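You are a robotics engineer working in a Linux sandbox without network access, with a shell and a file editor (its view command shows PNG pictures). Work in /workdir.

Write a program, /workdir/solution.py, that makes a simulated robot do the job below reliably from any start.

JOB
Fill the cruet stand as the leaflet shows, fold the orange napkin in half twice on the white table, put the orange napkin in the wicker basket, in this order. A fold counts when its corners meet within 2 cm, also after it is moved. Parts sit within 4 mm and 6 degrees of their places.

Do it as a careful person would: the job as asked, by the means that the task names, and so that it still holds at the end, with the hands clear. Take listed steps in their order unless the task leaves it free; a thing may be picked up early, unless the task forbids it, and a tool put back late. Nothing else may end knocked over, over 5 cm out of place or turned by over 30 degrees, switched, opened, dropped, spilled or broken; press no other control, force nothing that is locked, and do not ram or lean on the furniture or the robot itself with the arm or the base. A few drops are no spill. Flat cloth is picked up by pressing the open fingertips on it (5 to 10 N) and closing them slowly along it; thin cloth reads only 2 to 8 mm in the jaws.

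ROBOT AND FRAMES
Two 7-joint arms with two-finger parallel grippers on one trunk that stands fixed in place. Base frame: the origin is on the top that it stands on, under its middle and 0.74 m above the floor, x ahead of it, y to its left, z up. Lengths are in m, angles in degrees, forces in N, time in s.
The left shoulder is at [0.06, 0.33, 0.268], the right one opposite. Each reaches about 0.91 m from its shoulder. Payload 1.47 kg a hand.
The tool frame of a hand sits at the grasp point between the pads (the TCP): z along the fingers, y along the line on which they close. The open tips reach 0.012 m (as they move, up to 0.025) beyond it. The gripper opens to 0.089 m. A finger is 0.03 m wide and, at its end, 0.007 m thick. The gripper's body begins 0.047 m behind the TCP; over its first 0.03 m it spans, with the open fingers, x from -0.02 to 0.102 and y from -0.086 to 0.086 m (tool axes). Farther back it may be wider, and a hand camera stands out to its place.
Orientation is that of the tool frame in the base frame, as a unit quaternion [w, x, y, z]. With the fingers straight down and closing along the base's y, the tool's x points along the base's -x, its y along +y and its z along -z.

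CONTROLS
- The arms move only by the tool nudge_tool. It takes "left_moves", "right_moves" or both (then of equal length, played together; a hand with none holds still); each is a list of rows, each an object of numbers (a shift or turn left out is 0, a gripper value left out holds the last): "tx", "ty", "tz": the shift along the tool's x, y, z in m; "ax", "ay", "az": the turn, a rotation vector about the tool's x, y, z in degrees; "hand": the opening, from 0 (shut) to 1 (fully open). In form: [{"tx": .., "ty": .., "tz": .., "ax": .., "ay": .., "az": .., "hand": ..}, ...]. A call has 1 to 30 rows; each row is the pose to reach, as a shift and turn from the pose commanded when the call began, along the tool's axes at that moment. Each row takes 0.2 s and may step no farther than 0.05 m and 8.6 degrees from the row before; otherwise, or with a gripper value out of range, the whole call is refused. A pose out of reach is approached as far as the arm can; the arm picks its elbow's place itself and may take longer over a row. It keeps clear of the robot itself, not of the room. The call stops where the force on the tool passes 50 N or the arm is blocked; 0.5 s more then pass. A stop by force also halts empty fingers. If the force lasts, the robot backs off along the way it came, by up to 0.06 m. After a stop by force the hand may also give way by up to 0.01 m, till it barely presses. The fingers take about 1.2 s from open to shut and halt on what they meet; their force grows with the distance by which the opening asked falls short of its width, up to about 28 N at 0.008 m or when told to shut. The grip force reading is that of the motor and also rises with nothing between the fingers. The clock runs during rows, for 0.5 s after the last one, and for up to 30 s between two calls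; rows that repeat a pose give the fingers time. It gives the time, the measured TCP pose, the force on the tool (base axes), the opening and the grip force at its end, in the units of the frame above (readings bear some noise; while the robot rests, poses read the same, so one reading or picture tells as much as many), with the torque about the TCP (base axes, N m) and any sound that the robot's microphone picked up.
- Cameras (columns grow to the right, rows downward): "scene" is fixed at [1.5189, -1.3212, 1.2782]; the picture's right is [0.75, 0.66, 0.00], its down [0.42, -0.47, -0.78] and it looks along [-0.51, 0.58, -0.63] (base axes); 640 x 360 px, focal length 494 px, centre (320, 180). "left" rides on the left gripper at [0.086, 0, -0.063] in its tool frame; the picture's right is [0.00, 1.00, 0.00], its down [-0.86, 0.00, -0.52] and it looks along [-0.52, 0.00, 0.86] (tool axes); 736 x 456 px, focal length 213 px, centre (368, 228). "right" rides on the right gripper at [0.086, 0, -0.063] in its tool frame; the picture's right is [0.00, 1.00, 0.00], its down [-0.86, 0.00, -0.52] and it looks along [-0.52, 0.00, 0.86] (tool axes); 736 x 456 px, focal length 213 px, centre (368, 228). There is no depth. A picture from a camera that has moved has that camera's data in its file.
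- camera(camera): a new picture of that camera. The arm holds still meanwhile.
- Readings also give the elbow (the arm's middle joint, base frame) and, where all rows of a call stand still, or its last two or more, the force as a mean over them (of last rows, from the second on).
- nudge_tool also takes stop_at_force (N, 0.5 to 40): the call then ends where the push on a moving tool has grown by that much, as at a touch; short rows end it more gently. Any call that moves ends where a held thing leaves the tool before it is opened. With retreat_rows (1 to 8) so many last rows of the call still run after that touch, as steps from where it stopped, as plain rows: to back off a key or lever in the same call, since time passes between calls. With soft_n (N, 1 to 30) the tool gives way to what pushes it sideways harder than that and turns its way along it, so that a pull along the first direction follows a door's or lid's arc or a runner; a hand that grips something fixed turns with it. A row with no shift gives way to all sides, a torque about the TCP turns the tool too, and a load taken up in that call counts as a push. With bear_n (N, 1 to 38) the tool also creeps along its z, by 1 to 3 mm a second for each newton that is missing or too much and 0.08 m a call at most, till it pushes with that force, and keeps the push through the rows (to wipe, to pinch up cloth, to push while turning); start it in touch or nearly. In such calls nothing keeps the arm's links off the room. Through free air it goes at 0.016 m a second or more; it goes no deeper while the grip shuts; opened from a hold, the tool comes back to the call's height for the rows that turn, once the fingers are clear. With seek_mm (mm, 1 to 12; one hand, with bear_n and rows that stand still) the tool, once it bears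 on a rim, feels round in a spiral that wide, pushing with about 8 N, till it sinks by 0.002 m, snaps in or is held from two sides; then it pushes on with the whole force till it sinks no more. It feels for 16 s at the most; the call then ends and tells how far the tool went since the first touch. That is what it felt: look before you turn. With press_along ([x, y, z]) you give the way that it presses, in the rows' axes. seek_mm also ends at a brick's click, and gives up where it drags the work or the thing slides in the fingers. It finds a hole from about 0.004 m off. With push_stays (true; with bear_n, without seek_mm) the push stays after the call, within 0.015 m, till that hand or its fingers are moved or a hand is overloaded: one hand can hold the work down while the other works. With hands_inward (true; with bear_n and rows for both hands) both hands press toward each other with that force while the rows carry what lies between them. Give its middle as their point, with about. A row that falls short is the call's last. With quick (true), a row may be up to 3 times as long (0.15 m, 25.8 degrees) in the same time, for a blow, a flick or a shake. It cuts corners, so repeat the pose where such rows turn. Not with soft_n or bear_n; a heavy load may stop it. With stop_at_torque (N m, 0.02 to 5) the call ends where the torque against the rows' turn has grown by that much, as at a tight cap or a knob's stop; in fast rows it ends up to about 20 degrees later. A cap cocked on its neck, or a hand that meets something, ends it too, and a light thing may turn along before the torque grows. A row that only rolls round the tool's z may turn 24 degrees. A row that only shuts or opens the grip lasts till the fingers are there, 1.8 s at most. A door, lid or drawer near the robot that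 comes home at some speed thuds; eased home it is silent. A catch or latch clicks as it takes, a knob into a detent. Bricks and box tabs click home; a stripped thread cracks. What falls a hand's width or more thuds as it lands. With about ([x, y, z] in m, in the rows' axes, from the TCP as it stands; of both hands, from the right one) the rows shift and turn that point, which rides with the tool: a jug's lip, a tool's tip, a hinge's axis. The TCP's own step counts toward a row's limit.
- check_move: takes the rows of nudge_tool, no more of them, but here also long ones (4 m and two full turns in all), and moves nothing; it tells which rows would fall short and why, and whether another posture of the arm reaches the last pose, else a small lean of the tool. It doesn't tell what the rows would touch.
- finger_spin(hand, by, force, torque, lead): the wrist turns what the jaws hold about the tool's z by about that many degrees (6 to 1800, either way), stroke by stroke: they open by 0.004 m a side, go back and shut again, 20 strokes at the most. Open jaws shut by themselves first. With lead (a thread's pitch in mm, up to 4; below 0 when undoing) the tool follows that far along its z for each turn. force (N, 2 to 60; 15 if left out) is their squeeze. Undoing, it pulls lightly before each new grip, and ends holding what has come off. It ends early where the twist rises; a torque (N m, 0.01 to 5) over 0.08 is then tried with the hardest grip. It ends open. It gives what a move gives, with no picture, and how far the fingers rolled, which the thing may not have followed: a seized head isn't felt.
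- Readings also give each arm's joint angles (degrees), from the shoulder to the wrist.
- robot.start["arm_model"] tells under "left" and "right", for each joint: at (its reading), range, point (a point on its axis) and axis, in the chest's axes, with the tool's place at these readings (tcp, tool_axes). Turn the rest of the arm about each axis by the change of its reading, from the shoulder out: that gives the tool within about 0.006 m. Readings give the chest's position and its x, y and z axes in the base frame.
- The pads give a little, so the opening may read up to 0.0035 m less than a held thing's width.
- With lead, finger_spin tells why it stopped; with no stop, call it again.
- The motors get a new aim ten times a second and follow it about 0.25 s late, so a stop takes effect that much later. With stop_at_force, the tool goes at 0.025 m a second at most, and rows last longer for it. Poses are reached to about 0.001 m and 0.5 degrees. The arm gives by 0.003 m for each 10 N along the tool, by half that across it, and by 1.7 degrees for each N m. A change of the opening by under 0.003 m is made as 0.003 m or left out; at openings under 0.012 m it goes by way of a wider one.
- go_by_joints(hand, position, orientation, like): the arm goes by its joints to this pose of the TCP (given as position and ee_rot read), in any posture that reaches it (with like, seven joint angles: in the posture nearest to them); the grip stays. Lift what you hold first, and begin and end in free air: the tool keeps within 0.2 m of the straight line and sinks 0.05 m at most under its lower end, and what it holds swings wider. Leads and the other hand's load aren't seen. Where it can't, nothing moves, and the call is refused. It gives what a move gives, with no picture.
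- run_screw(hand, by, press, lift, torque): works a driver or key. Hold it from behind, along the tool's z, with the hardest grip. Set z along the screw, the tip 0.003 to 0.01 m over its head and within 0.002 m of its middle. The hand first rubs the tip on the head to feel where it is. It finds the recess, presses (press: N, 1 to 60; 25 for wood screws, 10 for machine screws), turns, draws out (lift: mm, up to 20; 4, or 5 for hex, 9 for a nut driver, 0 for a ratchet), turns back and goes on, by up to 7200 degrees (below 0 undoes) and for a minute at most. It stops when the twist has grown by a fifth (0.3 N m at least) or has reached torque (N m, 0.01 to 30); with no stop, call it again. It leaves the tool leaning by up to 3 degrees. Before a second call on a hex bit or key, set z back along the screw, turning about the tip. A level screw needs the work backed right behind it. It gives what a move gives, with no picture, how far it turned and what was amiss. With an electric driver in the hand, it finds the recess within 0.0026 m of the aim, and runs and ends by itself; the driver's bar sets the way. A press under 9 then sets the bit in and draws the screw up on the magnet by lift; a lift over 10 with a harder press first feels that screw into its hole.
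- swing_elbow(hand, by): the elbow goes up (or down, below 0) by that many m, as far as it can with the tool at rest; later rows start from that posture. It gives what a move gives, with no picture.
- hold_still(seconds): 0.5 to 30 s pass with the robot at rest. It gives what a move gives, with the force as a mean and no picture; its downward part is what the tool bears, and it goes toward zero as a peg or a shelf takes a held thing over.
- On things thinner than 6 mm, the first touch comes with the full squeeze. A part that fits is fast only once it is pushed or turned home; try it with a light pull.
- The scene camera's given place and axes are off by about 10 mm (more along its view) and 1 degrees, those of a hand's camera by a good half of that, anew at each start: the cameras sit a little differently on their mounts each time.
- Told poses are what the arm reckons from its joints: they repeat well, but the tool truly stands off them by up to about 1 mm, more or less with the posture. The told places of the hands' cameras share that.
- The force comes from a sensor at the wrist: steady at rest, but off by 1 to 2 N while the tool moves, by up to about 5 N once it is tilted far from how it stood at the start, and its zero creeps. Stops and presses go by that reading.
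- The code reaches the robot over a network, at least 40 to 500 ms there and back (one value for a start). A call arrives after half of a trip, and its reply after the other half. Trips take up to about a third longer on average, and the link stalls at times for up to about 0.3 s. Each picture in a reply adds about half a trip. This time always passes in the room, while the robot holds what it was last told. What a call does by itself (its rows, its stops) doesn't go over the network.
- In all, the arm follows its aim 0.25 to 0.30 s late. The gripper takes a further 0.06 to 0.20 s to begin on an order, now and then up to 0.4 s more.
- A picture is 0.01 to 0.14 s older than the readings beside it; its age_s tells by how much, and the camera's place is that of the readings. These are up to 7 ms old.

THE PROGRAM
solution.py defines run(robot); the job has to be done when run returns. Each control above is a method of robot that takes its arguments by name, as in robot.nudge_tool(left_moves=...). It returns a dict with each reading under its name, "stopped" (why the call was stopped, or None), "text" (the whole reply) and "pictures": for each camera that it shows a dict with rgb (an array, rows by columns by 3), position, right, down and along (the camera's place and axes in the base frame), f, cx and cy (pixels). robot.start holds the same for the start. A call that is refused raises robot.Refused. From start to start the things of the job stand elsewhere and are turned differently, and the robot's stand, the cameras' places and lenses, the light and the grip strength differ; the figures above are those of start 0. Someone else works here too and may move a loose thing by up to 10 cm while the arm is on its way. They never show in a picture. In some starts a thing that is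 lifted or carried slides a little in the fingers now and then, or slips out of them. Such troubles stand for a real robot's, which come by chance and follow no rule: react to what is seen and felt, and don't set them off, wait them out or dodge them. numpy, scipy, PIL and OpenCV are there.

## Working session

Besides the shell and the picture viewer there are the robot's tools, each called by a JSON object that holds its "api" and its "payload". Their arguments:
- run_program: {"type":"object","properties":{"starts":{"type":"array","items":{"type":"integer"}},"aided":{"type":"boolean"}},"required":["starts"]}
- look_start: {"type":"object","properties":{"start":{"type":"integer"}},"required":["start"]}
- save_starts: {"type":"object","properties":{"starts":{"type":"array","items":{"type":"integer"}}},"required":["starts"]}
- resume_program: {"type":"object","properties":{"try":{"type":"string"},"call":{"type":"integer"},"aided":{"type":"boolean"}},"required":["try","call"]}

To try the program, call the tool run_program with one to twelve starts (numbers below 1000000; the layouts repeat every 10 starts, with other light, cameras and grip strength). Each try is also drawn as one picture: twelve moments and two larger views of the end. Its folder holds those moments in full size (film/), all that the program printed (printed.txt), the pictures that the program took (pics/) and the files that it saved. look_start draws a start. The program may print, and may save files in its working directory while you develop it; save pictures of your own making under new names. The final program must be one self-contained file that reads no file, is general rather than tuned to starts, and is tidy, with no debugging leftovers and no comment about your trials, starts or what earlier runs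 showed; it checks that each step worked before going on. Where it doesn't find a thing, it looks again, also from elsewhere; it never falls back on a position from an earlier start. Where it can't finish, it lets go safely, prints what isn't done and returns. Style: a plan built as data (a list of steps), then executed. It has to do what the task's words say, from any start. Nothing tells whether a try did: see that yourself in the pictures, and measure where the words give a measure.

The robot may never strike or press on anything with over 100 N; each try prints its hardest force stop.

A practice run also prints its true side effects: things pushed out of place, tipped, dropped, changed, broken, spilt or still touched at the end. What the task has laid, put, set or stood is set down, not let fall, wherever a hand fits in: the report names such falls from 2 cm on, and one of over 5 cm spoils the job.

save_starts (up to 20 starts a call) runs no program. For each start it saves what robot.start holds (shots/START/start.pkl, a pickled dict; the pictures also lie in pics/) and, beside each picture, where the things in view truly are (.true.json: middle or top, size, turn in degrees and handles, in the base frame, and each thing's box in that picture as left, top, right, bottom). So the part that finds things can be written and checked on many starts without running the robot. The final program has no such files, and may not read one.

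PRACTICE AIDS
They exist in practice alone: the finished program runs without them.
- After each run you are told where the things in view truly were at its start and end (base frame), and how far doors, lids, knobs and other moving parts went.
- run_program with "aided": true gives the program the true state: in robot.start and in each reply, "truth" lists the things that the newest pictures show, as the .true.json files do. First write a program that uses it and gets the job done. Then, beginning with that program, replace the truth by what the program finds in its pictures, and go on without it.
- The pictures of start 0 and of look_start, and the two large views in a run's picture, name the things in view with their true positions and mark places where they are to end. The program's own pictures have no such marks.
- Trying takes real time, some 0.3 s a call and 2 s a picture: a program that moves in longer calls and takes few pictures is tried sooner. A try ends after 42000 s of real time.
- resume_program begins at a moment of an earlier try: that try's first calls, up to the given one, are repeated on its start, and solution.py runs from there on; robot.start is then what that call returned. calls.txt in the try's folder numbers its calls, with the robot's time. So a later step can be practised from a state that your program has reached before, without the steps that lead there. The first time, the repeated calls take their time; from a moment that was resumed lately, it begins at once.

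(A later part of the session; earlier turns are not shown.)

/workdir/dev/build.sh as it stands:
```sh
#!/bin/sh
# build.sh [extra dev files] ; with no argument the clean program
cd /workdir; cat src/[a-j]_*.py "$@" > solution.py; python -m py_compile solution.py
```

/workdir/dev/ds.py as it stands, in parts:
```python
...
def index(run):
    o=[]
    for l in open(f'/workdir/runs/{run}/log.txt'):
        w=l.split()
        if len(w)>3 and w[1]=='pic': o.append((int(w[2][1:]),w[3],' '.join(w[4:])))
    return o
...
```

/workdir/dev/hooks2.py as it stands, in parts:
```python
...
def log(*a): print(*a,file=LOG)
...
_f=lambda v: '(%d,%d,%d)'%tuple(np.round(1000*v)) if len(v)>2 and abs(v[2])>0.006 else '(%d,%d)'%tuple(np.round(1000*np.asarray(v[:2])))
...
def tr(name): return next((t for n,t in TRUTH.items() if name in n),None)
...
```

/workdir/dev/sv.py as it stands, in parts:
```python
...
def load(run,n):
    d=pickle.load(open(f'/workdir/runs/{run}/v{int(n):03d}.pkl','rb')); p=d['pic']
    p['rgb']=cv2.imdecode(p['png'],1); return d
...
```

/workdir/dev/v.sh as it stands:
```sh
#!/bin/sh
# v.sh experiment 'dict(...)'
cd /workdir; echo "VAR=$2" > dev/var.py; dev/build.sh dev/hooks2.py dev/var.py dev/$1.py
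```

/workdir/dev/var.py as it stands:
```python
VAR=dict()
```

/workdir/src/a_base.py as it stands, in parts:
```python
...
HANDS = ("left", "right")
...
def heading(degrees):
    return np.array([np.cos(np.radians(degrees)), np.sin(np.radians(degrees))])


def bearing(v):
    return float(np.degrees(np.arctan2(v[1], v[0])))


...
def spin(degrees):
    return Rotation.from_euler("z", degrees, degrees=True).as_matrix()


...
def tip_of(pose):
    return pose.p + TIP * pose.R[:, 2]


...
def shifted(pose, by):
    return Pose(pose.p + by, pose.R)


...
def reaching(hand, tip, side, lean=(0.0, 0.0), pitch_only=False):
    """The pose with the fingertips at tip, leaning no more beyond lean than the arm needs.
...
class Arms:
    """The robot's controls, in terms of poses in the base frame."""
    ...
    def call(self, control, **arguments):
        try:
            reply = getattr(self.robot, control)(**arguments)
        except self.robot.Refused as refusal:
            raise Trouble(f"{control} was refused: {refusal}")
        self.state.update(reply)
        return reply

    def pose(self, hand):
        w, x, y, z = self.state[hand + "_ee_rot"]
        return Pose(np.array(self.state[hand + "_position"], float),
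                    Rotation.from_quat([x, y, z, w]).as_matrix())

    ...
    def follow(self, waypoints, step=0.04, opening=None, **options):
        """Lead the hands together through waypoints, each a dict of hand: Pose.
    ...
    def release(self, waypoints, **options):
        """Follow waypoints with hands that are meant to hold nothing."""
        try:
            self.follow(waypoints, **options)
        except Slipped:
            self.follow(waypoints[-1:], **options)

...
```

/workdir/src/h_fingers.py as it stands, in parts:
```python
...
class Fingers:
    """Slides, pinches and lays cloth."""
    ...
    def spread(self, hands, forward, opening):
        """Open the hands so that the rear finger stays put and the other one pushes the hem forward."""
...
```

View /workdir/runs/037_start13/film.png

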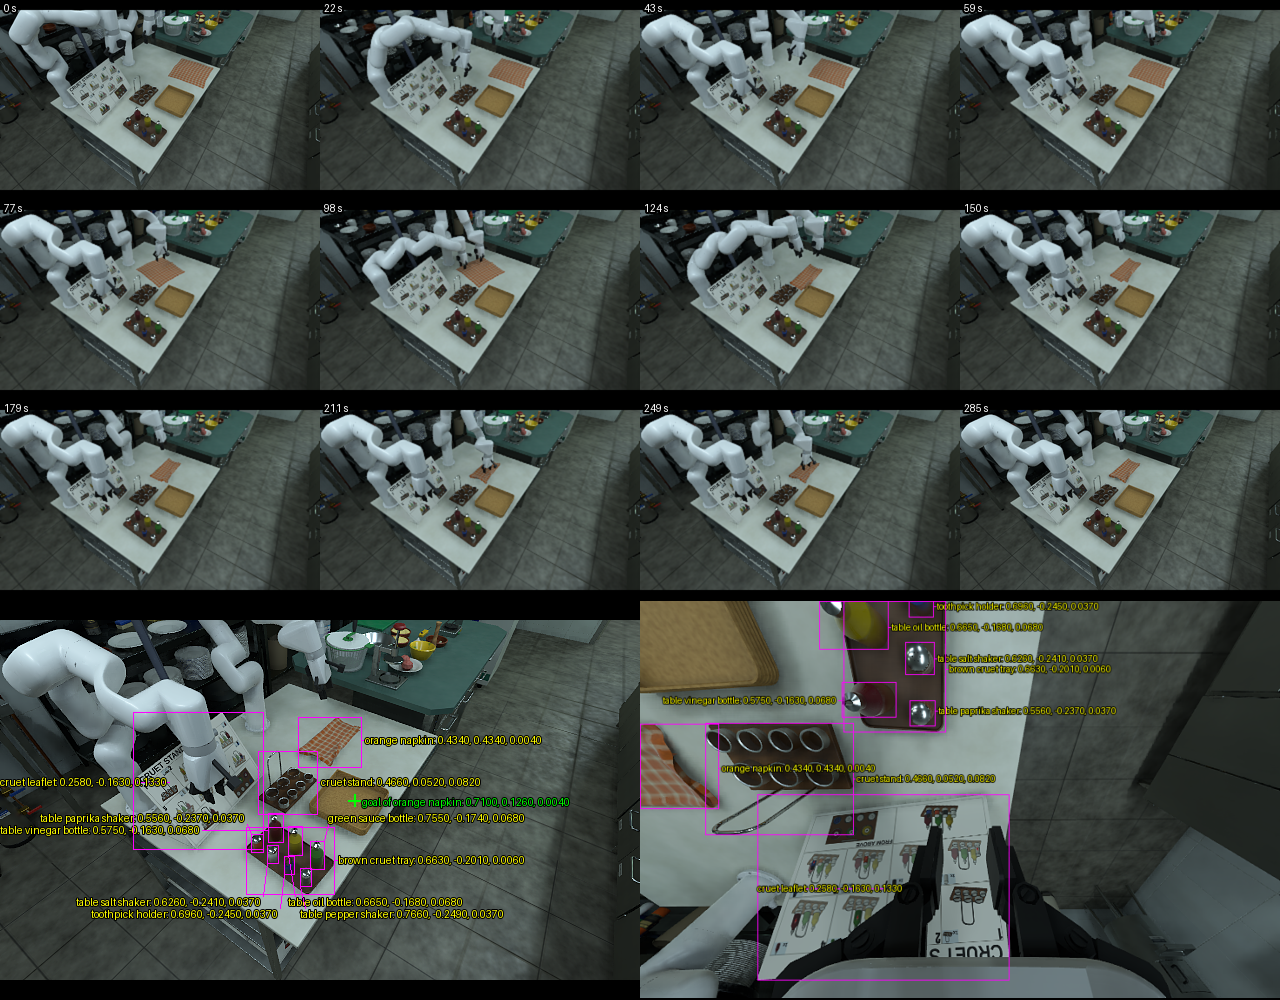

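```bash
cd /workdir && for d in runs/037_start* runs/031_start13 runs/030_start13; do echo -n "$d: "; grep -E "pinch  +L6" $d/log.txt | grep -o " o0[.0-9]* g[.0-9]*" | tr '\n' ' '; echo; done; cat > dev/pv.py <<'E'
import sys,pickle,cv2,numpy as np
# pv.py out scale file:x0,y0,x1,y1 ...
out,sc=sys.argv[1],float(sys.argv[2]); T=[]
for a in sys.argv[3:]:
    f,*c=a.split(':'); d=pickle.load(open(f,'rb')); im=cv2.imdecode(d['pic']['png'],1)[:,:,::-1]
    if c: x0,y0,x1,y1=map(int,c[0].split(',')); im=im[y0:y1,x0:x1]
    im=cv2.resize(np.ascontiguousarray(im),None,fx=sc,fy=sc,interpolation=cv2.INTER_CUBIC); cv2.putText(im,f[5:],(3,14),0,.45,(255,255,0),1); T.append(im)
n=max(1,1500//T[0].shape[1])
while len(T)%n and len(T)>n: T.append(T[0]*0)
cv2.imwrite(out,np.vstack([np.hstack(T[i:i+n]) for i in range(0,len(T),n)]))
E
python dev/pv.py view/a.png 1.6 runs/037_start13/v014.pkl:140,20,600,380 runs/037_start13/v013.pkl:140,20,600,380
```

```text
runs/037_start0:  o0.002 g27.6  o0.002 g27.4  o0.004 g28.1  o0.0032 g9.4 
runs/037_start1:  o0.0021 g28.0  o0.0021 g27.4  o0.0038 g27.6  o0.0035 g11.6 
runs/037_start12:  o0.002 g28.5  o0.0025 g2.9  o0.004 g27.5  o0.0035 g8.3 
runs/037_start13:  o0.0021 g7.7  o0.0021 g24.9  o0.0104 g25.0  o0.0029 g2.8  o0.0104 g25.1  o0.0108 g24.9 
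runs/037_start2:  o0.0019 g27.8  o0.0019 g27.7  o0.0043 g8.7  o0.0036 g8.6 
runs/037_start3:  o0.0023 g5.2  o0.0023 g5.7  o0.0086 g25.9  o0.0023 g28.3  o0.0027 g8.0  o0.0023 g28.0 
runs/037_start4:  o0.0025 g4.0  o0.002 g28.0  o0.0035 g27.2  o0.004 g28.3  o0.0027 g28.3  o0.0035 g9.1 
runs/037_start5:  o0.0019 g10.4  o0.0019 g27.6  o0.0112 g21.5  o0.0096 g27.2  o0.004 g6.1  o0.0029 g27.8  o0.0029 g28.6  o0.004 g7.5 
runs/037_start6:  o0.0024 g8.1  o0.0024 g4.0  o0.0077 g14.2  o0.004 g9.5 
runs/037_start7:  o0.0024 g7.9  o0.0024 g2.5  o0.0036 g24.8  o0.0036 g24.6 
runs/037_start8:  o0.0019 g9.4  o0.0024 g2.7  o0.0041 g24.4  o0.0032 g24.3 
runs/037_start9:  o0.0024 g4.9  o0.0024 g5.5  o0.0024 g27.5  o0.0027 g5.8  o0.0032 g9.0  o0.0027 g7.4 
runs/031_start13:  o0.0025 g6.3  o0.0025 g5.0  o0.004 g24.9  o0.0029 g6.9  o0.0029 g6.2  o0.0025 g24.6  o0.012 g23.7  o0.0044 g25.3  o0.0116 g24.0  o0.0032 g4.0  o0.0036 g24.9  o0.0044 g24.8  o0.0021 g25.3  o0.0029 g4.7 
runs/030_start13:  o0.0021 g25.0  o0.0025 g2.6  o0.004 g24.6  o0.0036 g25.1  o0.0061 g15.3 
```

View /workdir/view/a.png

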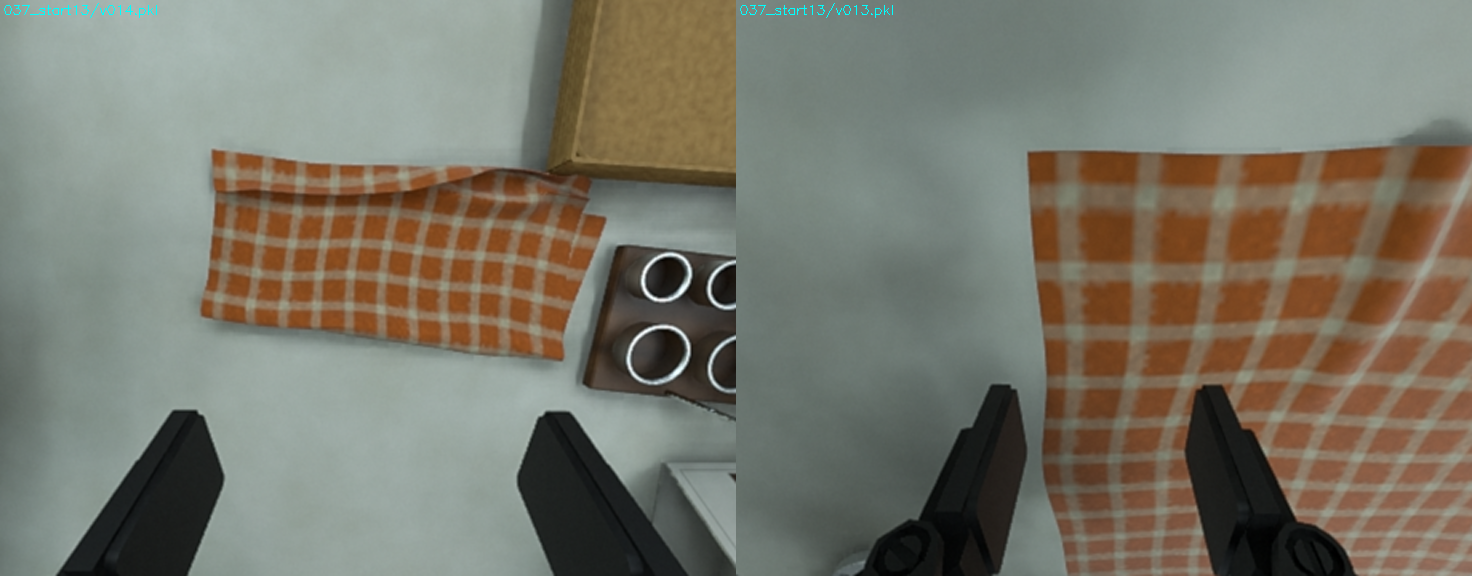

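```bash
cd /workdir && grep -E "pic|## see|bench" runs/037_start13/log.txt | cut -c1-260 | head -24; grep -E "slide" runs/037_start13/log.txt | cut -c1-200 | head -12; python dev/pv.py view/a.png 1.0 runs/037_start13/v011.pkl:120,0,620,400 runs/037_start13/v012.pkl:120,0,620,400 runs/037_start3/v012.pkl:120,0,620,400 runs/037_start3/v013.pkl:120,0,620,400 runs/037_start3/v014.pkl:120,0,620,400 runs/037_start9/v014.pkl:120,0,620,400
```

```text
3 pic v000 left calibrate/search
7 pic v001 right calibrate/_calibrate
9 pic v002 right calibrate/_calibrate
11 pic v003 right calibrate/_calibrate
14 pic v004 left calibrate/_calibrate
16 pic v005 left calibrate/_calibrate
19 pic v006 left calibrate/_calibrate
22 pic v007 left fold_once/see_basket/search
23 pic v008 scene fold_once/see_basket/search
25 pic v009 left fold_once/see_basket/look_down
26 pic v010 left fold_once/see/search
28 pic v011 left fold_once/see/look_down
## see [0.65 0.56] 4.5 [0.35  0.343] ['(3,4)', '(8,-3)', '(0,0)', '(1,-5)'] edge 0.7720000000000006 own [[0.497, 0.372, 0.001], [0.461, 0.714, 0.001], [0.838, 0.402, 0.001], [0.802, 0.743, 0.001]]
## bench [  0.395   0.402 -15.   ]
39 pic v012 left fold_once/bring/see/look_down
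## see [0.399 0.405] -16.1 [0.347 0.342] ['(6,3)', '(7,-6)', '(1,-1)', '(1,-6)'] edge 0.7720000000000006 own [[0.188, 0.283, 0.001], [0.279, 0.615, 0.001], [0.518, 0.193, 0.001], [0.599, 0.525, 0.001]]
43 pic v013 left fold_once/take
62 pic v014 left fold_once/see/look_down
## see [0.503 0.357] 0.0 [0.169 0.358] ['(-133,10)', '(-111,12)', '(5,0)', '(2,10)'] edge 0.7720000000000006 own [[0.583, 0.198, 0.003], [0.535, 0.525, 0.014], [0.555, 0.176, 0.001], [0.57, 0.519, 0.001]]
72 pic v015 left fold_again/bring/see/look_down
## see [0.452 0.446] 0.0 [0.187 0.354] ['(-133,12)', '(-112,10)', '(1,0)', '(2,10)'] edge 0.7720000000000006 own [[0.544, 0.29, 0.004], [0.473, 0.613, 0.011], [0.494, 0.265, 0.001], [0.507, 0.606, 0.001]]
75 pic v016 left fold_again/take
84 pic v017 left fold_again/take/_pinch
89 pic v018 left fold_again/see/look_down
29 64.8 fold_once/bring/slide/glide   L8 [0.6522, 0.5593, 0.1867] F[0.2, -0.1, -0.3] M[0.0, 0.02, -0.02] o0.0699 g0.1 J[0.2, 38.6, -31.9, 74.8, 20.4, 72.1, -32.5]  
30 66.0 fold_once/bring/slide/glide/raise_elbow swing {'hand': 'left', 'by': 0.15} L0 [0.6509, 0.5602, 0.1855] F[0.2, 0.2, 0.0] M[-0.02, 0.02, 0.0] o0.0699 g0.0 J[-5.7, 36.5, -22.6, 75.6, 14.1, 70.5, 
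31 67.6 fold_once/bring/slide   L4 [0.6516, 0.5597, 0.0507] F[0.1, 0.4, 0.3] M[-0.04, 0.0, -0.01] o0.0699 g0.1 J[-6.7, 45.2, -19.4, 83.8, 17.1, 53.8, -31.1]  
32 69.1 fold_once/bring/slide   L4 [0.6491, 0.5596, 0.0246] F[0.1, 0.2, 0.0] M[-0.03, 0.01, 0.0] o0.0699 g0.1 J[-7.2, 47.3, -18.6, 84.7, 17.7, 50.8, -31.6]  
33 70.6 fold_once/bring/slide/settle  {'bear_n': 5} L4 [0.6501, 0.5601, 0.0215] F[-1.0, -0.1, 5.2] M[-0.07, 0.06, -0.01] o0.0705 g0.4 J[-7.3, 47.7, -18.4, 84.7, 17.8, 50.3, -31.7]  
34 73.8 fold_once/bring/slide  {'bear_n': 5} L12 [0.434, 0.4809, 0.0206] F[1.4, 0.8, 5.5] M[-0.01, -0.04, 0.0] o0.0705 g1.5 J[-1.8, 12.5, -19.0, 142.8, 8.9, 25.8, -48.1]  
35 75.5 fold_once/bring/slide  {'bear_n': 5} L5 [0.3955, 0.4028, 0.0202] F[0.9, 1.7, 6.1] M[0.04, -0.01, 0.01] o0.0709 g1.7 J[5.9, 3.5, -17.5, 155.3, 2.0, 21.2, -33.1]  
36 77.3 fold_once/bring/slide/rise   L5 [0.3928, 0.4018, 0.1427] F[0.3, 0.4, -0.3] M[-0.06, 0.04, 0.0] o0.0699 g0.1 J[4.1, -18.6, -16.2, 150.2, -7.0, 48.1, -26.3]  
63 137.3 fold_again/bring/slide/glide   L8 [0.5038, 0.3568, 0.1849] F[0.2, 0.0, 0.2] M[0.0, 0.01, 0.0] o0.0699 g0.1 J[5.4, -1.9, -8.7, 126.5, -0.5, 55.5, -12.9]  
64 138.8 fold_again/bring/slide   L4 [0.5028, 0.3568, 0.0504] F[0.2, 0.2, 0.5] M[-0.02, 0.03, 0.0] o0.0699 g0.1 J[4.6, 13.0, -7.9, 134.0, 3.4, 33.4, -15.8]  
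65 140.4 fold_again/bring/slide   L4 [0.5028, 0.3572, 0.0241] F[0.0, 0.1, 0.4] M[-0.01, -0.01, 0.0] o0.0699 g0.1 J[4.0, 16.9, -7.3, 134.3, 4.5, 29.2, -17.1]  
66 142.0 fold_again/bring/slide/settle  {'bear_n': 5} L4 [0.504, 0.3572, 0.0213] F[-1.0, 0.5, 6.2] M[0.0, 0.0, 0.0] o0.0705 g1.1 J[4.0, 17.4, -7.2, 134.4, 4.6, 28.3, -17.1]  
```

View /workdir/view/a.png

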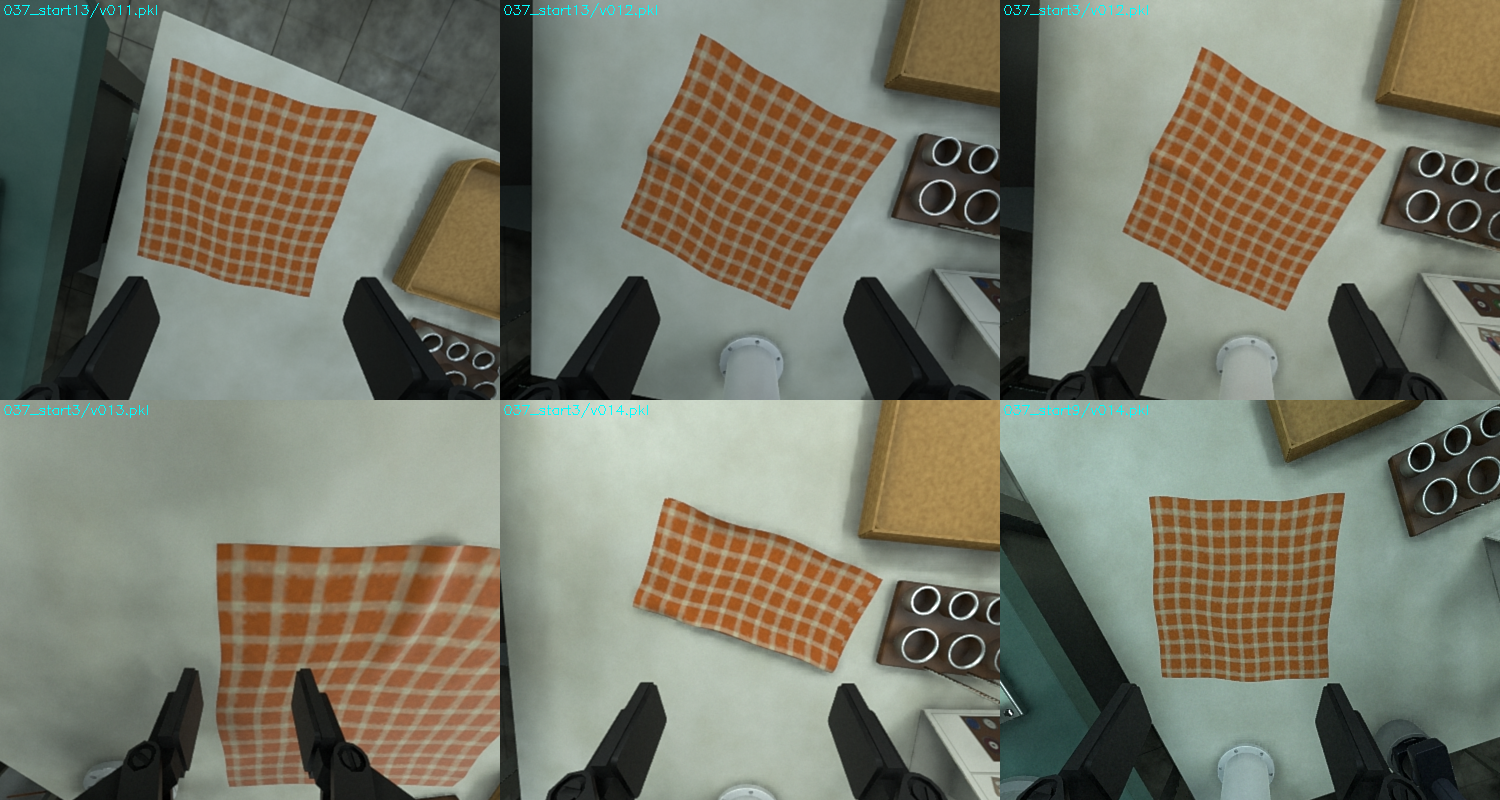

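```bash
cd /workdir && for r in 030 031 037; do grep -E "## see" runs/${r}_start13/log.txt | sed -n '2,3p' | sed 's/\[.(.*own//' ; done; sed -n '48,60p' runs/037_start13/calls.txt | cut -c1-150; cat dev/e26.py | head -20
```

```text
## see [0.396 0.404] -15.4 [0.349 0.341]  [[0.188, 0.28, 0.001], [0.273, 0.613, 0.001], [0.519, 0.193, 0.001], [0.598, 0.525, 0.001]]
## see [0.479 0.375] -8.3 [0.169 0.357]  [[0.534, 0.192, 0.016], [0.551, 0.52, 0.003], [0.521, 0.185, 0.001], [0.582, 0.523, 0.001]]
## see [0.397 0.404] -15.1 [0.349 0.342]  [[0.189, 0.28, 0.001], [0.274, 0.613, 0.001], [0.52, 0.193, 0.001], [0.599, 0.525, 0.001]]
## see [0.498 0.382] -19.1 [0.172 0.349]  [[0.521, 0.2, 0.011], [0.58, 0.517, 0.014], [0.507, 0.192, 0.001], [0.619, 0.517, 0.001]]
## see [0.399 0.405] -16.1 [0.347 0.342]  [[0.188, 0.283, 0.001], [0.279, 0.615, 0.001], [0.518, 0.193, 0.001], [0.599, 0.525, 0.001]]
## see [0.503 0.357] 0.0 [0.169 0.358]  [[0.583, 0.198, 0.003], [0.535, 0.525, 0.014], [0.555, 0.176, 0.001], [0.57, 0.519, 0.001]]
48 101.0 s nudge_tool
49 104.4 s nudge_tool
50 106.3 s nudge_tool
51 108.2 s nudge_tool
52 110.3 s nudge_tool
53 113.0 s nudge_tool
54 115.4 s nudge_tool
55 117.5 s nudge_tool
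56 120.0 s nudge_tool
57 122.8 s nudge_tool
58 124.4 s nudge_tool
59 128.4 s nudge_tool
60 130.3 s nudge_tool

def run(robot):
    arms=Arms(robot); F=Fingers(arms); h='left'; V=dict(depth=.044,out=.008,t=.0013,dig=.001,bear=6,bal=(-.55,.45),at=.085,yaw=0,fast=0,stay=1.0); V.update(VAR); print(VAR)
    def pic():
        r=arms.call('camera',camera=h); return own()
    n0=pic(); P=Pinch(V['depth'],V['out'],V['t'],V['dig'],V['bear'],V['bal'],1.0,(.0038,.009),V['stay'])
    hem=n0[3,:2]+[-V['at'],0.002+V['at']*.04]; side=V['yaw']; inward=heading(side-90); hem=hem-inward*0.011*abs(np.tan(np.radians(side)))
    if V['fast']:
        sw=Fingers._sweep; Fingers._sweep=lambda s,*a:(lambda r:r[:-3][::-1][::V['fast']][::-1]+r[-3:])(sw(s,*a))
    at=F.poise(P,{h:hem},inward,side); F.pinch(P,at,inward); n1=pic()
    arms.release([{h:shifted(arms.pose(h),UP*0.045)}],step=0.008); n2=pic()
    print([l.split('] o')[-1][:12] for l in open('log.txt') if 'pinch' in l and ' o0.0' in l][-2:],'top',_f(n1[1]-n0[1]),'bot',_f(n1[3]-n0[3]),'up gap',_f(n2[1]-n2[3]))
```

```bash
cd /workdir && cat > dev/e29.py <<'E'

def run(robot):
    arms=Arms(robot); F=Fingers(arms); side=bearing(arms.pose('left').R[:2,0]); fw=heading(side-90)
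    def pic(t):
        for h in HANDS: arms.call('camera',camera=h)
        print(t,[[round(1000*v) for v in c] for c in tr('orange napkin')['own_corners']])
    pic('down'); F.spread(HANDS,fw,0.03); pic('spread')
    poses={h:arms.pose(h) for h in HANDS}
    arms.release([{h:shifted(p,np.r_[fw*0.036,0]) for h,p in poses.items()}],step=0.008); pic('stroke')
    arms.release([{h:shifted(p,np.r_[fw*0.036,0.03]) for h,p in poses.items()}],step=0.008); pic('up')
    arms.release([{h:shifted(p,np.r_[-fw*0.06,0.16]) for h,p in poses.items()}],step=0.03); pic('away')
E
dev/build.sh dev/hooks2.py dev/e29.py
```

```text
(no output)
```

{"api": "resume_program", "payload": {"try": "037_start13", "call": 54, "aided": true}}

```text
start 13: the program ran to its end; ended at 126 s after 14 calls; force stops 0; side effects: none; picture: runs/038_start13/film.png
truly, at the start (base frame, m): cruet stand middle [0.466, 0.052, 0.082], turned 91.0 degrees; table oil bottle middle [0.665, -0.168, 0.068], turned 87.0 degrees; green sauce bottle middle [0.755, -0.174, 0.068], turned 87.0 degrees; table vinegar bottle middle [0.575, -0.163, 0.068], turned 87.0 degrees; table salt shaker middle [0.626, -0.241, 0.037], turned 87.0 degrees; table pepper shaker middle [0.766, -0.249, 0.037], turned 87.0 degrees; table paprika shaker middle [0.556, -0.237, 0.037], turned 87.0 degrees; toothpick holder middle [0.696, -0.245, 0.037], turned 87.0 degrees; orange napkin middle [0.645, 0.561, 0.0], its own corners [[0.838, 0.402, 0.001], [0.802, 0.743, 0.001], [0.461, 0.714, 0.001], [0.497, 0.372, 0.001]], 100% lying open; white table top [0.39, 0.175, 0.0], turned 90.0 degrees; wicker basket inside top [0.71, 0.126, 0.004], turned 93.0 degrees; cruet leaflet middle [0.258, -0.163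, 0.133], turned 97.0 degrees
truly, at the end (base frame, m): cruet stand middle [0.466, 0.052, 0.082], turned 91.0 degrees; table oil bottle middle [0.665, -0.168, 0.068], turned 87.0 degrees; green sauce bottle middle [0.755, -0.174, 0.068], turned 87.0 degrees; table vinegar bottle middle [0.575, -0.163, 0.068], turned 87.0 degrees; table salt shaker middle [0.626, -0.241, 0.037], turned 87.0 degrees; table pepper shaker middle [0.766, -0.249, 0.037], turned 87.0 degrees; table paprika shaker middle [0.556, -0.237, 0.037], turned 87.0 degrees; toothpick holder middle [0.696, -0.245, 0.037], turned 87.0 degrees; orange napkin middle [0.501, 0.36, 0.003], its own corners [[0.556, 0.177, 0.001], [0.57, 0.519, 0.001], [0.534, 0.525, 0.014], [0.582, 0.2, 0.001]], 49% lying open; white table top [0.39, 0.175, 0.0], turned 90.0 degrees; wicker basket inside top [0.71, 0.126, 0.004], turned 93.0 degrees; wicker basket middle [0.71, 0.126, 0.019], turned 93.0 degrees
truly, parts that move: burger press plunger slides from 0 (shut) to 85 (open) mm: -0 at the start, -0 to -0 on the way, -0 at the end; salad spinner basket turns from 0 (shut) to 360 (open) degrees: -0 at the start, -0 to -0 on the way, -0 at the end; salad spinner lid turns from 0 (shut) to 105 (open) degrees: -0 at the start, -0 to -0 on the way, -0 at the end
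down [[515, 182, 1], [575, 520, 1], [525, 528, 3], [465, 226, 4]]
spread [[516, 182, 1], [575, 521, 1], [528, 531, 3], [471, 232, 7]]
stroke [[556, 177, 1], [570, 519, 1], [537, 527, 12], [511, 219, 18]]
up [[556, 177, 1], [570, 519, 1], [534, 525, 14], [582, 200, 1]]
away [[556, 177, 1], [570, 519, 1], [534, 525, 14], [582, 200, 1]]
```

```bash
cd /workdir && R=runs/038_start13; python dev/pv.py view/a.png 0.8 $R/v000.pkl:60,0,680,400 $R/v002.pkl:60,0,680,400 $R/v004.pkl:60,0,680,400 $R/v001.pkl:60,0,680,400 $R/v003.pkl:60,0,680,400 $R/v005.pkl:60,0,680,400
```

```text
(no output)
```

View /workdir/view/a.png

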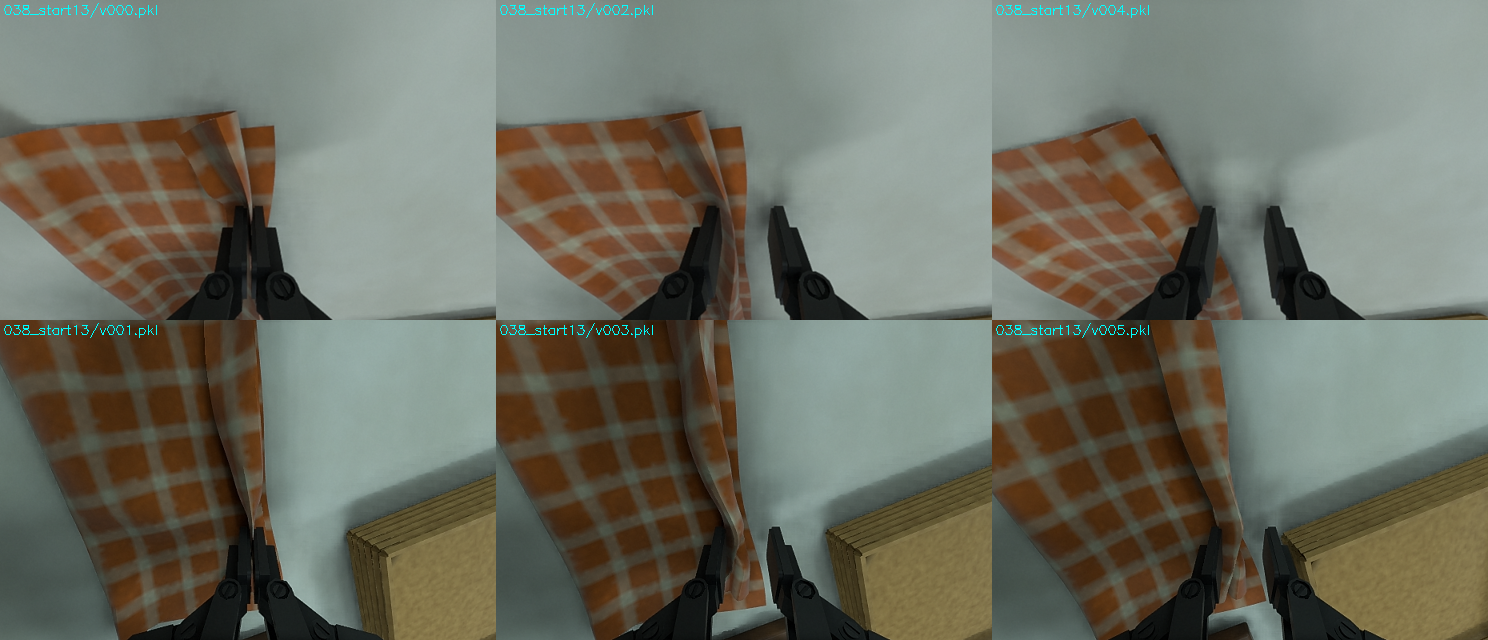

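```bash
cd /workdir && ls runs/028_start0 | head -30; python - <<'E'
import glob,re,numpy as np,json
for d in sorted(glob.glob('runs/037_start*')):
    L=[l for l in open(d+'/log.txt') if l.startswith(('## see','## F1'))]
    i=next(i for i,l in enumerate(L) if l.startswith('## F1'))
    a,b=(np.array(json.loads(l.split('own')[1])) for l in L[i-2:i])
    f=(a[2]+a[3]-a[0]-a[1])[:2]; f/=np.linalg.norm(f); M=np.c_[f,[-f[1],f[0]]]
    print(d,((b-a)[2:,:2]@M*1000).round().tolist(),L[i].strip())
E
```

```text
calls.txt
film.png
log.txt
printed.txt
solution.py
v000.pkl
v001.pkl
v002.pkl
v003.pkl
v004.pkl
v005.pkl
v006.pkl
v007.pkl
v008.pkl
v009.pkl
v010.pkl
v011.pkl
runs/037_start0 [[-0.0, -4.0], [-2.0, -4.0]] ## F1 R (-4,6) L (4,-4) |
runs/037_start1 [[30.0, 2.0], [-7.0, -2.0]] ## F1 R (-2,6) L (3,1) |
runs/037_start12 [[3.0, -3.0], [-2.0, -2.0]] ## F1 R (-8,4) L (2,-3) |
runs/037_start13 [[40.0, -7.0], [-26.0, -14.0]] ## F1 R (28,22) L (-35,6,13) |
runs/037_start2 [[2.0, -5.0], [-1.0, -4.0]] ## F1 R (-7,6) L (2,-1) |
runs/037_start3 [[12.0, -6.0], [1.0, -5.0]] ## F1 R (1,10) L (-3,5) |
runs/037_start4 [[7.0, -4.0], [-2.0, -3.0]] ## F1 R (-11,4,7) L (2,-5) |
runs/037_start5 [[0.0, -7.0], [-2.0, -3.0]] ## F1 R (-2,9) L (-1,3) |
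runs/037_start6 [[4.0, -6.0], [-3.0, -1.0]] ## F1 R (-10,6,8) L (1,-4) |
runs/037_start7 [[5.0, -3.0], [6.0, -3.0]] ## F1 R (-8,8) L (-5,1) |
runs/037_start8 [[9.0, -2.0], [-1.0, -2.0]] ## F1 R (-15,4,8) L (-1,-4) |
runs/037_start9 [[-1.0, -5.0], [-2.0, -3.0]] ## F1 R (-2,11,9) L (-4,5) |
```

```bash
cd /workdir && python - <<'E'
import pickle,glob,numpy as np
for r in ['025','026','027','028']:
  for d in sorted(glob.glob(f'runs/{r}_start*'))[:12]:
    F=[(f,pickle.load(open(f,'rb'))) for f in sorted(glob.glob(d+'/v*.pkl'))]
    tags=[(x.get('tag'),x.get('cam')) for f,x in F]
    if d.endswith('t0'): print(r,tags[:9])
    def own(x):
        t=[t for t in (x.get('truth') or []) if 'napkin' in t['name']]
        return np.array(t[0]['own_corners']) if t else None
    dn=[(f,x) for f,x in F if x.get('tag')=='f1:down']
    if not dn: continue
    i=[f for f,x in F].index(dn[0][0]); a=own(F[0][1]) if r=='x' else next(own(x) for f,x in F[:i][::-1] if x['tag'] not in('f1:pinched','f1:up') and own(x) is not None and np.ptp(own(x)[:,0])>.33); b=own(dn[0][1])
    ix=[int(np.argmax((a-a.mean(0))[:,:2]@np.array(q))) for q in [(-1,-1),(-1,1),(1,-1),(1,1)]]; a,b=a[ix],b[ix]
    f=(a[2]+a[3]-a[0]-a[1])[:2]; f/=np.linalg.norm(f); M=np.array([[f[0],-f[1],0],[f[1],f[0],0],[0,0,1]])
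    print(d[5:],dn[0][0][-8:-4],'bottom',((b-a)[2:]@M*1000).round()[:,0],'top-bot',((b[:2]-b[2:])@M*1000).round().astype(int).tolist())
E
```

```text
025 [('sl:done', 'left'), ('f1:pressed', 'right'), ('f1:pinched', 'right'), ('f1:down', 'right'), ('f1:down', 'left'), ('f1:done', 'left'), ('f1:done', 'right'), ('s2:done', 'left'), ('f2:pressed', 'left')]
025_start0 v003 bottom [ 1. -4.] top-bot [[-66, 14, 9], [-35, -6, 13]]
025_start1 v003 bottom [-3. -5.] top-bot [[-69, 15, 2], [-38, 4, 10]]
025_start10 v003 bottom [-2. -1.] top-bot [[-52, 14, 12], [-39, -1, 6]]
025_start12 v003 bottom [7. 2.] top-bot [[-58, 9, 10], [-41, -5, 7]]
025_start2 v003 bottom [-1. -4.] top-bot [[-67, 18, 6], [-39, -4, 15]]
025_start22 v003 bottom [-2. -3.] top-bot [[-33, 11, 6], [-32, 0, 5]]
025_start3 v003 bottom [ 2. -2.] top-bot [[-54, 11, 2], [-38, -1, 7]]
025_start4 v003 bottom [-4. -4.] top-bot [[-43, 18, 14], [-31, 3, 9]]
025_start5 v003 bottom [-4. -1.] top-bot [[-50, 17, 12], [-49, 0, 7]]
025_start7 v003 bottom [  2. -10.] top-bot [[-38, 6, 8], [-26, -3, 5]]
025_start8 v003 bottom [-5.  0.] top-bot [[-58, 23, 7], [-35, 3, 11]]
025_start9 v003 bottom [-7. -2.] top-bot [[-41, 11, 8], [-46, 6, 6]]
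026 [('sl:done', 'left'), ('f1:pressed', 'right'), ('f1:pinched', 'right'), ('f1:down', 'right'), ('f1:down', 'left'), ('f1:done', 'left'), ('f1:done', 'right'), ('s2:done', 'left'), ('f2:pressed', 'left')]
026_start0 v003 bottom [-7. -2.] top-bot [[-53, 17, 13], [-50, -2, 9]]
026_start1 v003 bottom [-1.  1.] top-bot [[-56, 16, 10], [-42, 0, 8]]
026_start10 v003 bottom [-3. -1.] top-bot [[-56, 16, 13], [-50, -6, 8]]
026_start12 v003 bottom [-1.  7.] top-bot [[-53, 17, 13], [-58, -2, 7]]
026_start2 v003 bottom [-3. -2.] top-bot [[-54, 14, 13], [-51, -4, 10]]
026_start22 v003 bottom [-4. -1.] top-bot [[-54, 16, 11], [-52, -5, 6]]
026_start4 v003 bottom [-1. -5.] top-bot [[-61, 21, 22], [-55, -8, 7]]
026_start5 v003 bottom [ 2. -1.] top-bot [[-58, 13, 10], [-51, -6, 8]]
026_start7 v003 bottom [-2. -4.] top-bot [[-57, 14, 12], [-48, -5, 8]]
026_start8 v003 bottom [-4. -2.] top-bot [[-54, 16, 12], [-51, -3, 8]]
026_start9 v003 bottom [-1. -1.] top-bot [[-66, 18, 6], [-56, -8, 9]]
027 [('sl:done', 'left'), ('f1:pressed', 'right'), ('f1:pinched', 'right'), ('f1:down', 'right'), ('f1:down', 'left'), ('f1:done', 'left'), ('f1:done', 'right'), ('s2:done', 'left'), ('f2:pressed', 'left')]
027_start0 v003 bottom [ 4. -3.] top-bot [[-61, 13, 13], [-53, -9, 8]]
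027_start1 v003 bottom [ 8. -7.] top-bot [[-61, 10, 10], [-47, -9, 6]]
027_start10 v003 bottom [ 7. -9.] top-bot [[-63, 10, 10], [-48, -12, 7]]
027_start12 v003 bottom [ 9. -7.] top-bot [[-62, 6, 13], [-46, -11, 15]]
027_start2 v003 bottom [ 6. -5.] top-bot [[-58, 8, 13], [-50, -7, 8]]
027_start3 v003 bottom [  9. -11.] top-bot [[-63, 4, 6], [-45, -14, 5]]
027_start4 v003 bottom [ 17. -10.] top-bot [[-77, 5, 13], [-48, -15, 7]]
027_start5 v003 bottom [ 6. -5.] top-bot [[-59, 11, 13], [-51, -7, 7]]
027_start7 v003 bottom [ 10. -11.] top-bot [[-64, 6, 10], [-46, -12, 8]]
027_start8 v003 bottom [ 10. -10.] top-bot [[-64, 6, 11], [-48, -13, 5]]
027_start9 v003 bottom [ 6. -2.] top-bot [[-59, 12, 10], [-55, -8, 7]]
028 [('sl:done', 'left'), ('f1:pressed', 'right'), ('f1:pinched', 'right'), ('f1:down', 'right'), ('f1:down', 'left'), ('f1:done', 'left'), ('f1:done', 'right'), ('s2:done', 'left'), ('f2:pressed', 'left')]
028_start0 v003 bottom [11. -7.] top-bot [[-68, 5, 14], [-50, -13, 6]]
028_start1 v003 bottom [ 5. -5.] top-bot [[-59, 12, 12], [-47, -12, 8]]
028_start10 v003 bottom [ 6. -5.] top-bot [[-61, 10, 13], [-52, -19, 2]]
028_start12 v003 bottom [11. -8.] top-bot [[-65, 5, 11], [-47, -14, 7]]
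028_start2 v003 bottom [ 8. -7.] top-bot [[-63, 8, 12], [-48, -13, 7]]
028_start22 v003 bottom [ 12. -12.] top-bot [[-64, 4, 11], [-46, -16, 7]]
028_start3 v003 bottom [ 4. -9.] top-bot [[-65, 17, 2], [-47, -16, 4]]
028_start4 v003 bottom [ 15. -14.] top-bot [[-71, 5, 26], [-43, -15, 8]]
028_start5 v003 bottom [ 8. -9.] top-bot [[-61, 9, 10], [-47, -14, 6]]
028_start7 v003 bottom [ 9. -7.] top-bot [[-63, 7, 11], [-48, -13, 7]]
028_start8 v003 bottom [ 13. -12.] top-bot [[-67, 5, 10], [-48, -13, 6]]
028_start9 v003 bottom [11. -8.] top-bot [[-64, 7, 12], [-48, -13, 4]]
```

```bash
cd /workdir && cat > dev/e29.py <<'E'

def run(robot):
    arms=Arms(robot); F=Fingers(arms); side=bearing(arms.pose('left').R[:2,0]); fw=heading(side-90); M=spin(side-90); print(VAR)
    C0=[]
    def pic(t):
        for h in HANDS: arms.call('camera',camera=h)
        C=np.array(tr('orange napkin')['own_corners'])@M; C0.append(C)
        print(t,'bot',((C-C0[0])[:2,0]*1000).round(),'R',_f(C[3]-C[0]),'L',_f(C[2]-C[1]))
    pic('down'); F.spread(HANDS,fw,0.03)
    poses={h:arms.pose(h) for h in HANDS}
    for leg in VAR['legs']:
        arms.release([{h:shifted(p,np.r_[fw*a/1000,z/1000]) for h,p in poses.items()} for a,z in leg],step=0.008); pic(leg)
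E
dev/v.sh e29 'dict(legs=[[(0,9),(36,9)],[(36,20),(0,20),(0,0),(36,0),(36,30)]])'
```

```text
(no output)
```

{"api": "resume_program", "payload": {"try": "037_start13", "call": 54, "aided": true}}

```text
start 13: the program ran to its end; ended at 126 s after 9 calls; force stops 0; side effects: none; picture: runs/039_start13/film.png
truly, at the start (base frame, m): cruet stand middle [0.466, 0.052, 0.082], turned 91.0 degrees; table oil bottle middle [0.665, -0.168, 0.068], turned 87.0 degrees; green sauce bottle middle [0.755, -0.174, 0.068], turned 87.0 degrees; table vinegar bottle middle [0.575, -0.163, 0.068], turned 87.0 degrees; table salt shaker middle [0.626, -0.241, 0.037], turned 87.0 degrees; table pepper shaker middle [0.766, -0.249, 0.037], turned 87.0 degrees; table paprika shaker middle [0.556, -0.237, 0.037], turned 87.0 degrees; toothpick holder middle [0.696, -0.245, 0.037], turned 87.0 degrees; orange napkin middle [0.645, 0.561, 0.0], its own corners [[0.838, 0.402, 0.001], [0.802, 0.743, 0.001], [0.461, 0.714, 0.001], [0.497, 0.372, 0.001]], 100% lying open; white table top [0.39, 0.175, 0.0], turned 90.0 degrees; wicker basket inside top [0.71, 0.126, 0.004], turned 93.0 degrees; cruet leaflet middle [0.258, -0.163, 0.133], turned 97.0 degrees
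truly, at the end (base frame, m): cruet stand middle [0.466, 0.052, 0.082], turned 91.0 degrees; table oil bottle middle [0.665, -0.168, 0.068], turned 87.0 degrees; green sauce bottle middle [0.755, -0.174, 0.068], turned 87.0 degrees; table vinegar bottle middle [0.575, -0.163, 0.068], turned 87.0 degrees; table salt shaker middle [0.626, -0.241, 0.037], turned 87.0 degrees; table pepper shaker middle [0.766, -0.249, 0.037], turned 87.0 degrees; table paprika shaker middle [0.556, -0.237, 0.037], turned 87.0 degrees; toothpick holder middle [0.696, -0.245, 0.037], turned 87.0 degrees; orange napkin middle [0.487, 0.371, 0.003], its own corners [[0.516, 0.182, 0.001], [0.575, 0.521, 0.001], [0.542, 0.532, 0.009], [0.568, 0.202, 0.005]], 51% lying open; white table top [0.39, 0.175, 0.0], turned 90.0 degrees; wicker basket inside top [0.71, 0.126, 0.004], turned 93.0 degrees; wicker basket middle [0.71, 0.126, 0.019], turned 93.0 degrees
{'legs': [[(0, 9), (36, 9)], [(36, 20), (0, 20), (0, 0), (36, 0), (36, 30)]]}
down bot [0. 0.] R (-60,30) L (-50,-5)
[(0, 9), (36, 9)] bot [ 1. -0.] R (44,34) L (-35,2,7)
[(36, 20), (0, 20), (0, 0), (36, 0), (36, 30)] bot [ 1. -0.] R (45,33) L (-35,2,8)
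```

```bash
cd /workdir && python - <<'E'
import pickle
for f in ['037_start13/v012','037_start13/v013','037_start3/v013']:
    x=pickle.load(open('runs/'+f+'.pkl','rb')); print([t['own_corners'] for t in x['truth'] if 'napkin' in t['name']])
E
grep -E "fold_once/(take|lay)" runs/037_start3/log.txt | cut -c1-290 | sed 's/J\[[^]]*\]//g' | tail -16
cat > dev/e30.py <<'E'

def run(robot):
    arms=Arms(robot); F=Fingers(arms); side=bearing(arms.pose('left').R[:2,0]); fw=heading(side-90); M=spin(side-90); print(VAR)
    C0=[]
    def pic(t):
        for h in HANDS: arms.call('camera',camera=h)
        C=np.array(tr('orange napkin')['own_corners'])@M; C0.append(C)
        print(t,'bot',_f(C[0]-C0[0][0]),_f(C[1]-C0[0][1]),'R',_f(C[3]-C[0]),'L',_f(C[2]-C[1]))
    pic('pinched'); print(tr('orange napkin')['own_corners']); S={h:tip_of(arms.pose(h))[:2] for h in HANDS}; print(S)
    for leg in VAR['legs']:
        arms.follow([{h:reaching(h,np.r_[S[h]+fw*a/1000+heading(side)*(l-VAR['slack']*(1 if h=='left' else -1))/1000,z/1000],side) for h in HANDS} for a,z,l in leg],step=0.015); pic(leg)
E
dev/v.sh e30 'dict(slack=0,legs=[[(0,40,0)],[(15,80,0)],[(60,140,0)],[(138,127,-5)],[(213,52,-5)],[(238,30,-5),(262,7,-5)]])'
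```

```text
[[[0.518, 0.193, 0.001], [0.599, 0.525, 0.001], [0.279, 0.615, 0.001], [0.188, 0.283, 0.001]]]
[[[0.518, 0.193, 0.001], [0.599, 0.525, 0.001], [0.279, 0.615, 0.001], [0.188, 0.283, 0.001]]]
[[[0.52, 0.193, 0.001], [0.599, 0.526, 0.001], [0.277, 0.614, 0.001], [0.189, 0.281, 0.001]]]
43 92.4 fold_once/take/poise/glide   L16 [0.2804, 0.5455, 0.2049] F[0.4, -0.1, 0.3] M[0.02, 0.05, -0.01] o0.0519 g0.1  R16 [0.2247, 0.341, 0.2079] F[0.1, -0.1, 0.2] M[0.02, 0.03, 0.0] o0.0519 g0.1   
44 94.9 fold_once/take/poise   L5 [0.2804, 0.5451, 0.0854] F[0.4, 0.1, 0.6] M[-0.01, 0.06, 0.01] o0.0519 g0.1  R5 [0.2239, 0.3425, 0.0836] F[0.2, 0.0, -0.1] M[0.01, 0.05, 0.0] o0.0519 g0.1   
45 pic v013 left fold_once/take
46 96.1 fold_once/take/_pinch/pinch   L1 [0.2802, 0.5449, 0.0568] F[0.1, 0.2, 0.1] M[-0.02, 0.02, 0.0] o0.0519 g0.0  R1 [0.2258, 0.3426, 0.0574] F[0.5, -0.1, -0.5] M[0.01, 0.08, 0.0] o0.0519 g0.0   
47 97.5 fold_once/take/_pinch/pinch   L4 [0.2806, 0.5453, 0.0314] F[0.7, 0.1, 0.5] M[0.02, 0.1, 0.0] o0.0519 g0.0  R4 [0.2248, 0.3419, 0.0307] F[0.1, 0.0, -0.1] M[-0.01, 0.03, 0.0] o0.0519 g0.0   
48 99.4 fold_once/take/_pinch/pinch/_level  {'bear_n': 6, 'push_stays': True} L6 [0.2809, 0.5459, 0.0227] F[-2.2, -2.7, 10.0] M[-0.1, 0.16, 0.06] o0.0526 g2.3  R6 [0.2251, 0.3433, 0.0231] F[0.3, -0.2, 6.1] M[-0.1, 0.0, -0.02] o0.0519 g0.3 J[63.
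49 102.6 fold_once/take/_pinch/pinch  {'bear_n': 6} L13 [0.3063, 0.5399, 0.0255] F[-0.8, 0.3, 5.8] M[0.0, 0.04, 0.0] o0.0023 g4.8  R13 [0.2492, 0.3371, 0.0255] F[-0.8, -0.7, 6.3] M[-0.07, 0.01, -0.01] o0.0023 g5.4 J[62.4, 61.9, 23.3, 59.0, -25.7
50 104.4 fold_once/take/_pinch/pinch   L6 [0.306, 0.5392, 0.0292] F[0.4, 0.0, 0.1] M[-0.01, 0.06, 0.01] o0.0023 g5.2  R6 [0.249, 0.3355, 0.0265] F[0.2, 0.2, 0.1] M[-0.01, 0.03, -0.01] o0.0023 g5.7   
51 106.1 fold_once/lay_over   L5 [0.3064, 0.5408, 0.065] F[-0.3, -2.0, 0.1] M[-0.05, 0.05, 0.0] o0.0023 g5.0  R5 [0.2504, 0.334, 0.0656] F[0.8, 1.9, -0.1] M[0.07, 0.02, -0.01] o0.0023 g4.7   
52 108.1 fold_once/lay_over   L7 [0.3651, 0.5255, 0.1648] F[-0.7, -3.4, 0.2] M[-0.07, 0.06, -0.01] o0.0023 g4.8  R7 [0.3073, 0.3186, 0.1646] F[1.3, 3.2, -0.1] M[0.09, 0.01, 0.0] o0.0023 g5.2   
53 110.8 fold_once/lay_over   L10 [0.5018, 0.4864, 0.0774] F[-0.2, -2.7, 0.2] M[-0.06, 0.07, 0.01] o0.0023 g4.6  R10 [0.452, 0.2753, 0.0796] F[0.7, 2.6, -0.1] M[0.06, 0.0, 0.0] o0.0023 g5.3   
54 113.0 fold_once/lay_over   L8 [0.5473, 0.4744, 0.031] F[-0.6, -4.0, 0.7] M[-0.11, 0.06, 0.0] o0.0023 g4.6  R8 [0.4964, 0.2592, 0.0353] F[1.0, 4.3, 0.0] M[0.03, 0.03, 0.0] o0.0023 g5.3   
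55 115.1 fold_once/lay_over/_spread/spread   L7 [0.5615, 0.4728, 0.0308] F[0.3, 0.0, 0.3] M[0.01, 0.04, 0.01] o0.0296 g0.1  R7 [0.5112, 0.2541, 0.0371] F[-0.1, -0.1, -0.2] M[0.01, 0.0, -0.02] o0.0296 g0.0 J[39.1, 57.1, 20.0, 71.2, -27.3, 37.8, -8.
56 117.5 fold_once/lay_over/stroke   L9 [0.5966, 0.4642, 0.0614] F[0.4, 0.1, -0.1] M[-0.02, 0.06, 0.0] o0.0296 g0.1  R9 [0.5464, 0.2444, 0.0665] F[0.1, -0.2, 0.0] M[0.02, 0.04, -0.02] o0.0296 g0.1   
57 119.5 fold_once/lay_over   L6 [0.5053, 0.4863, 0.195] F[0.3, 0.1, 0.2] M[0.0, 0.05, 0.01] o0.0296 g0.1  R6 [0.4558, 0.2718, 0.1972] F[0.1, -0.1, 0.0] M[0.01, 0.03, -0.01] o0.0296 g0.0   
```

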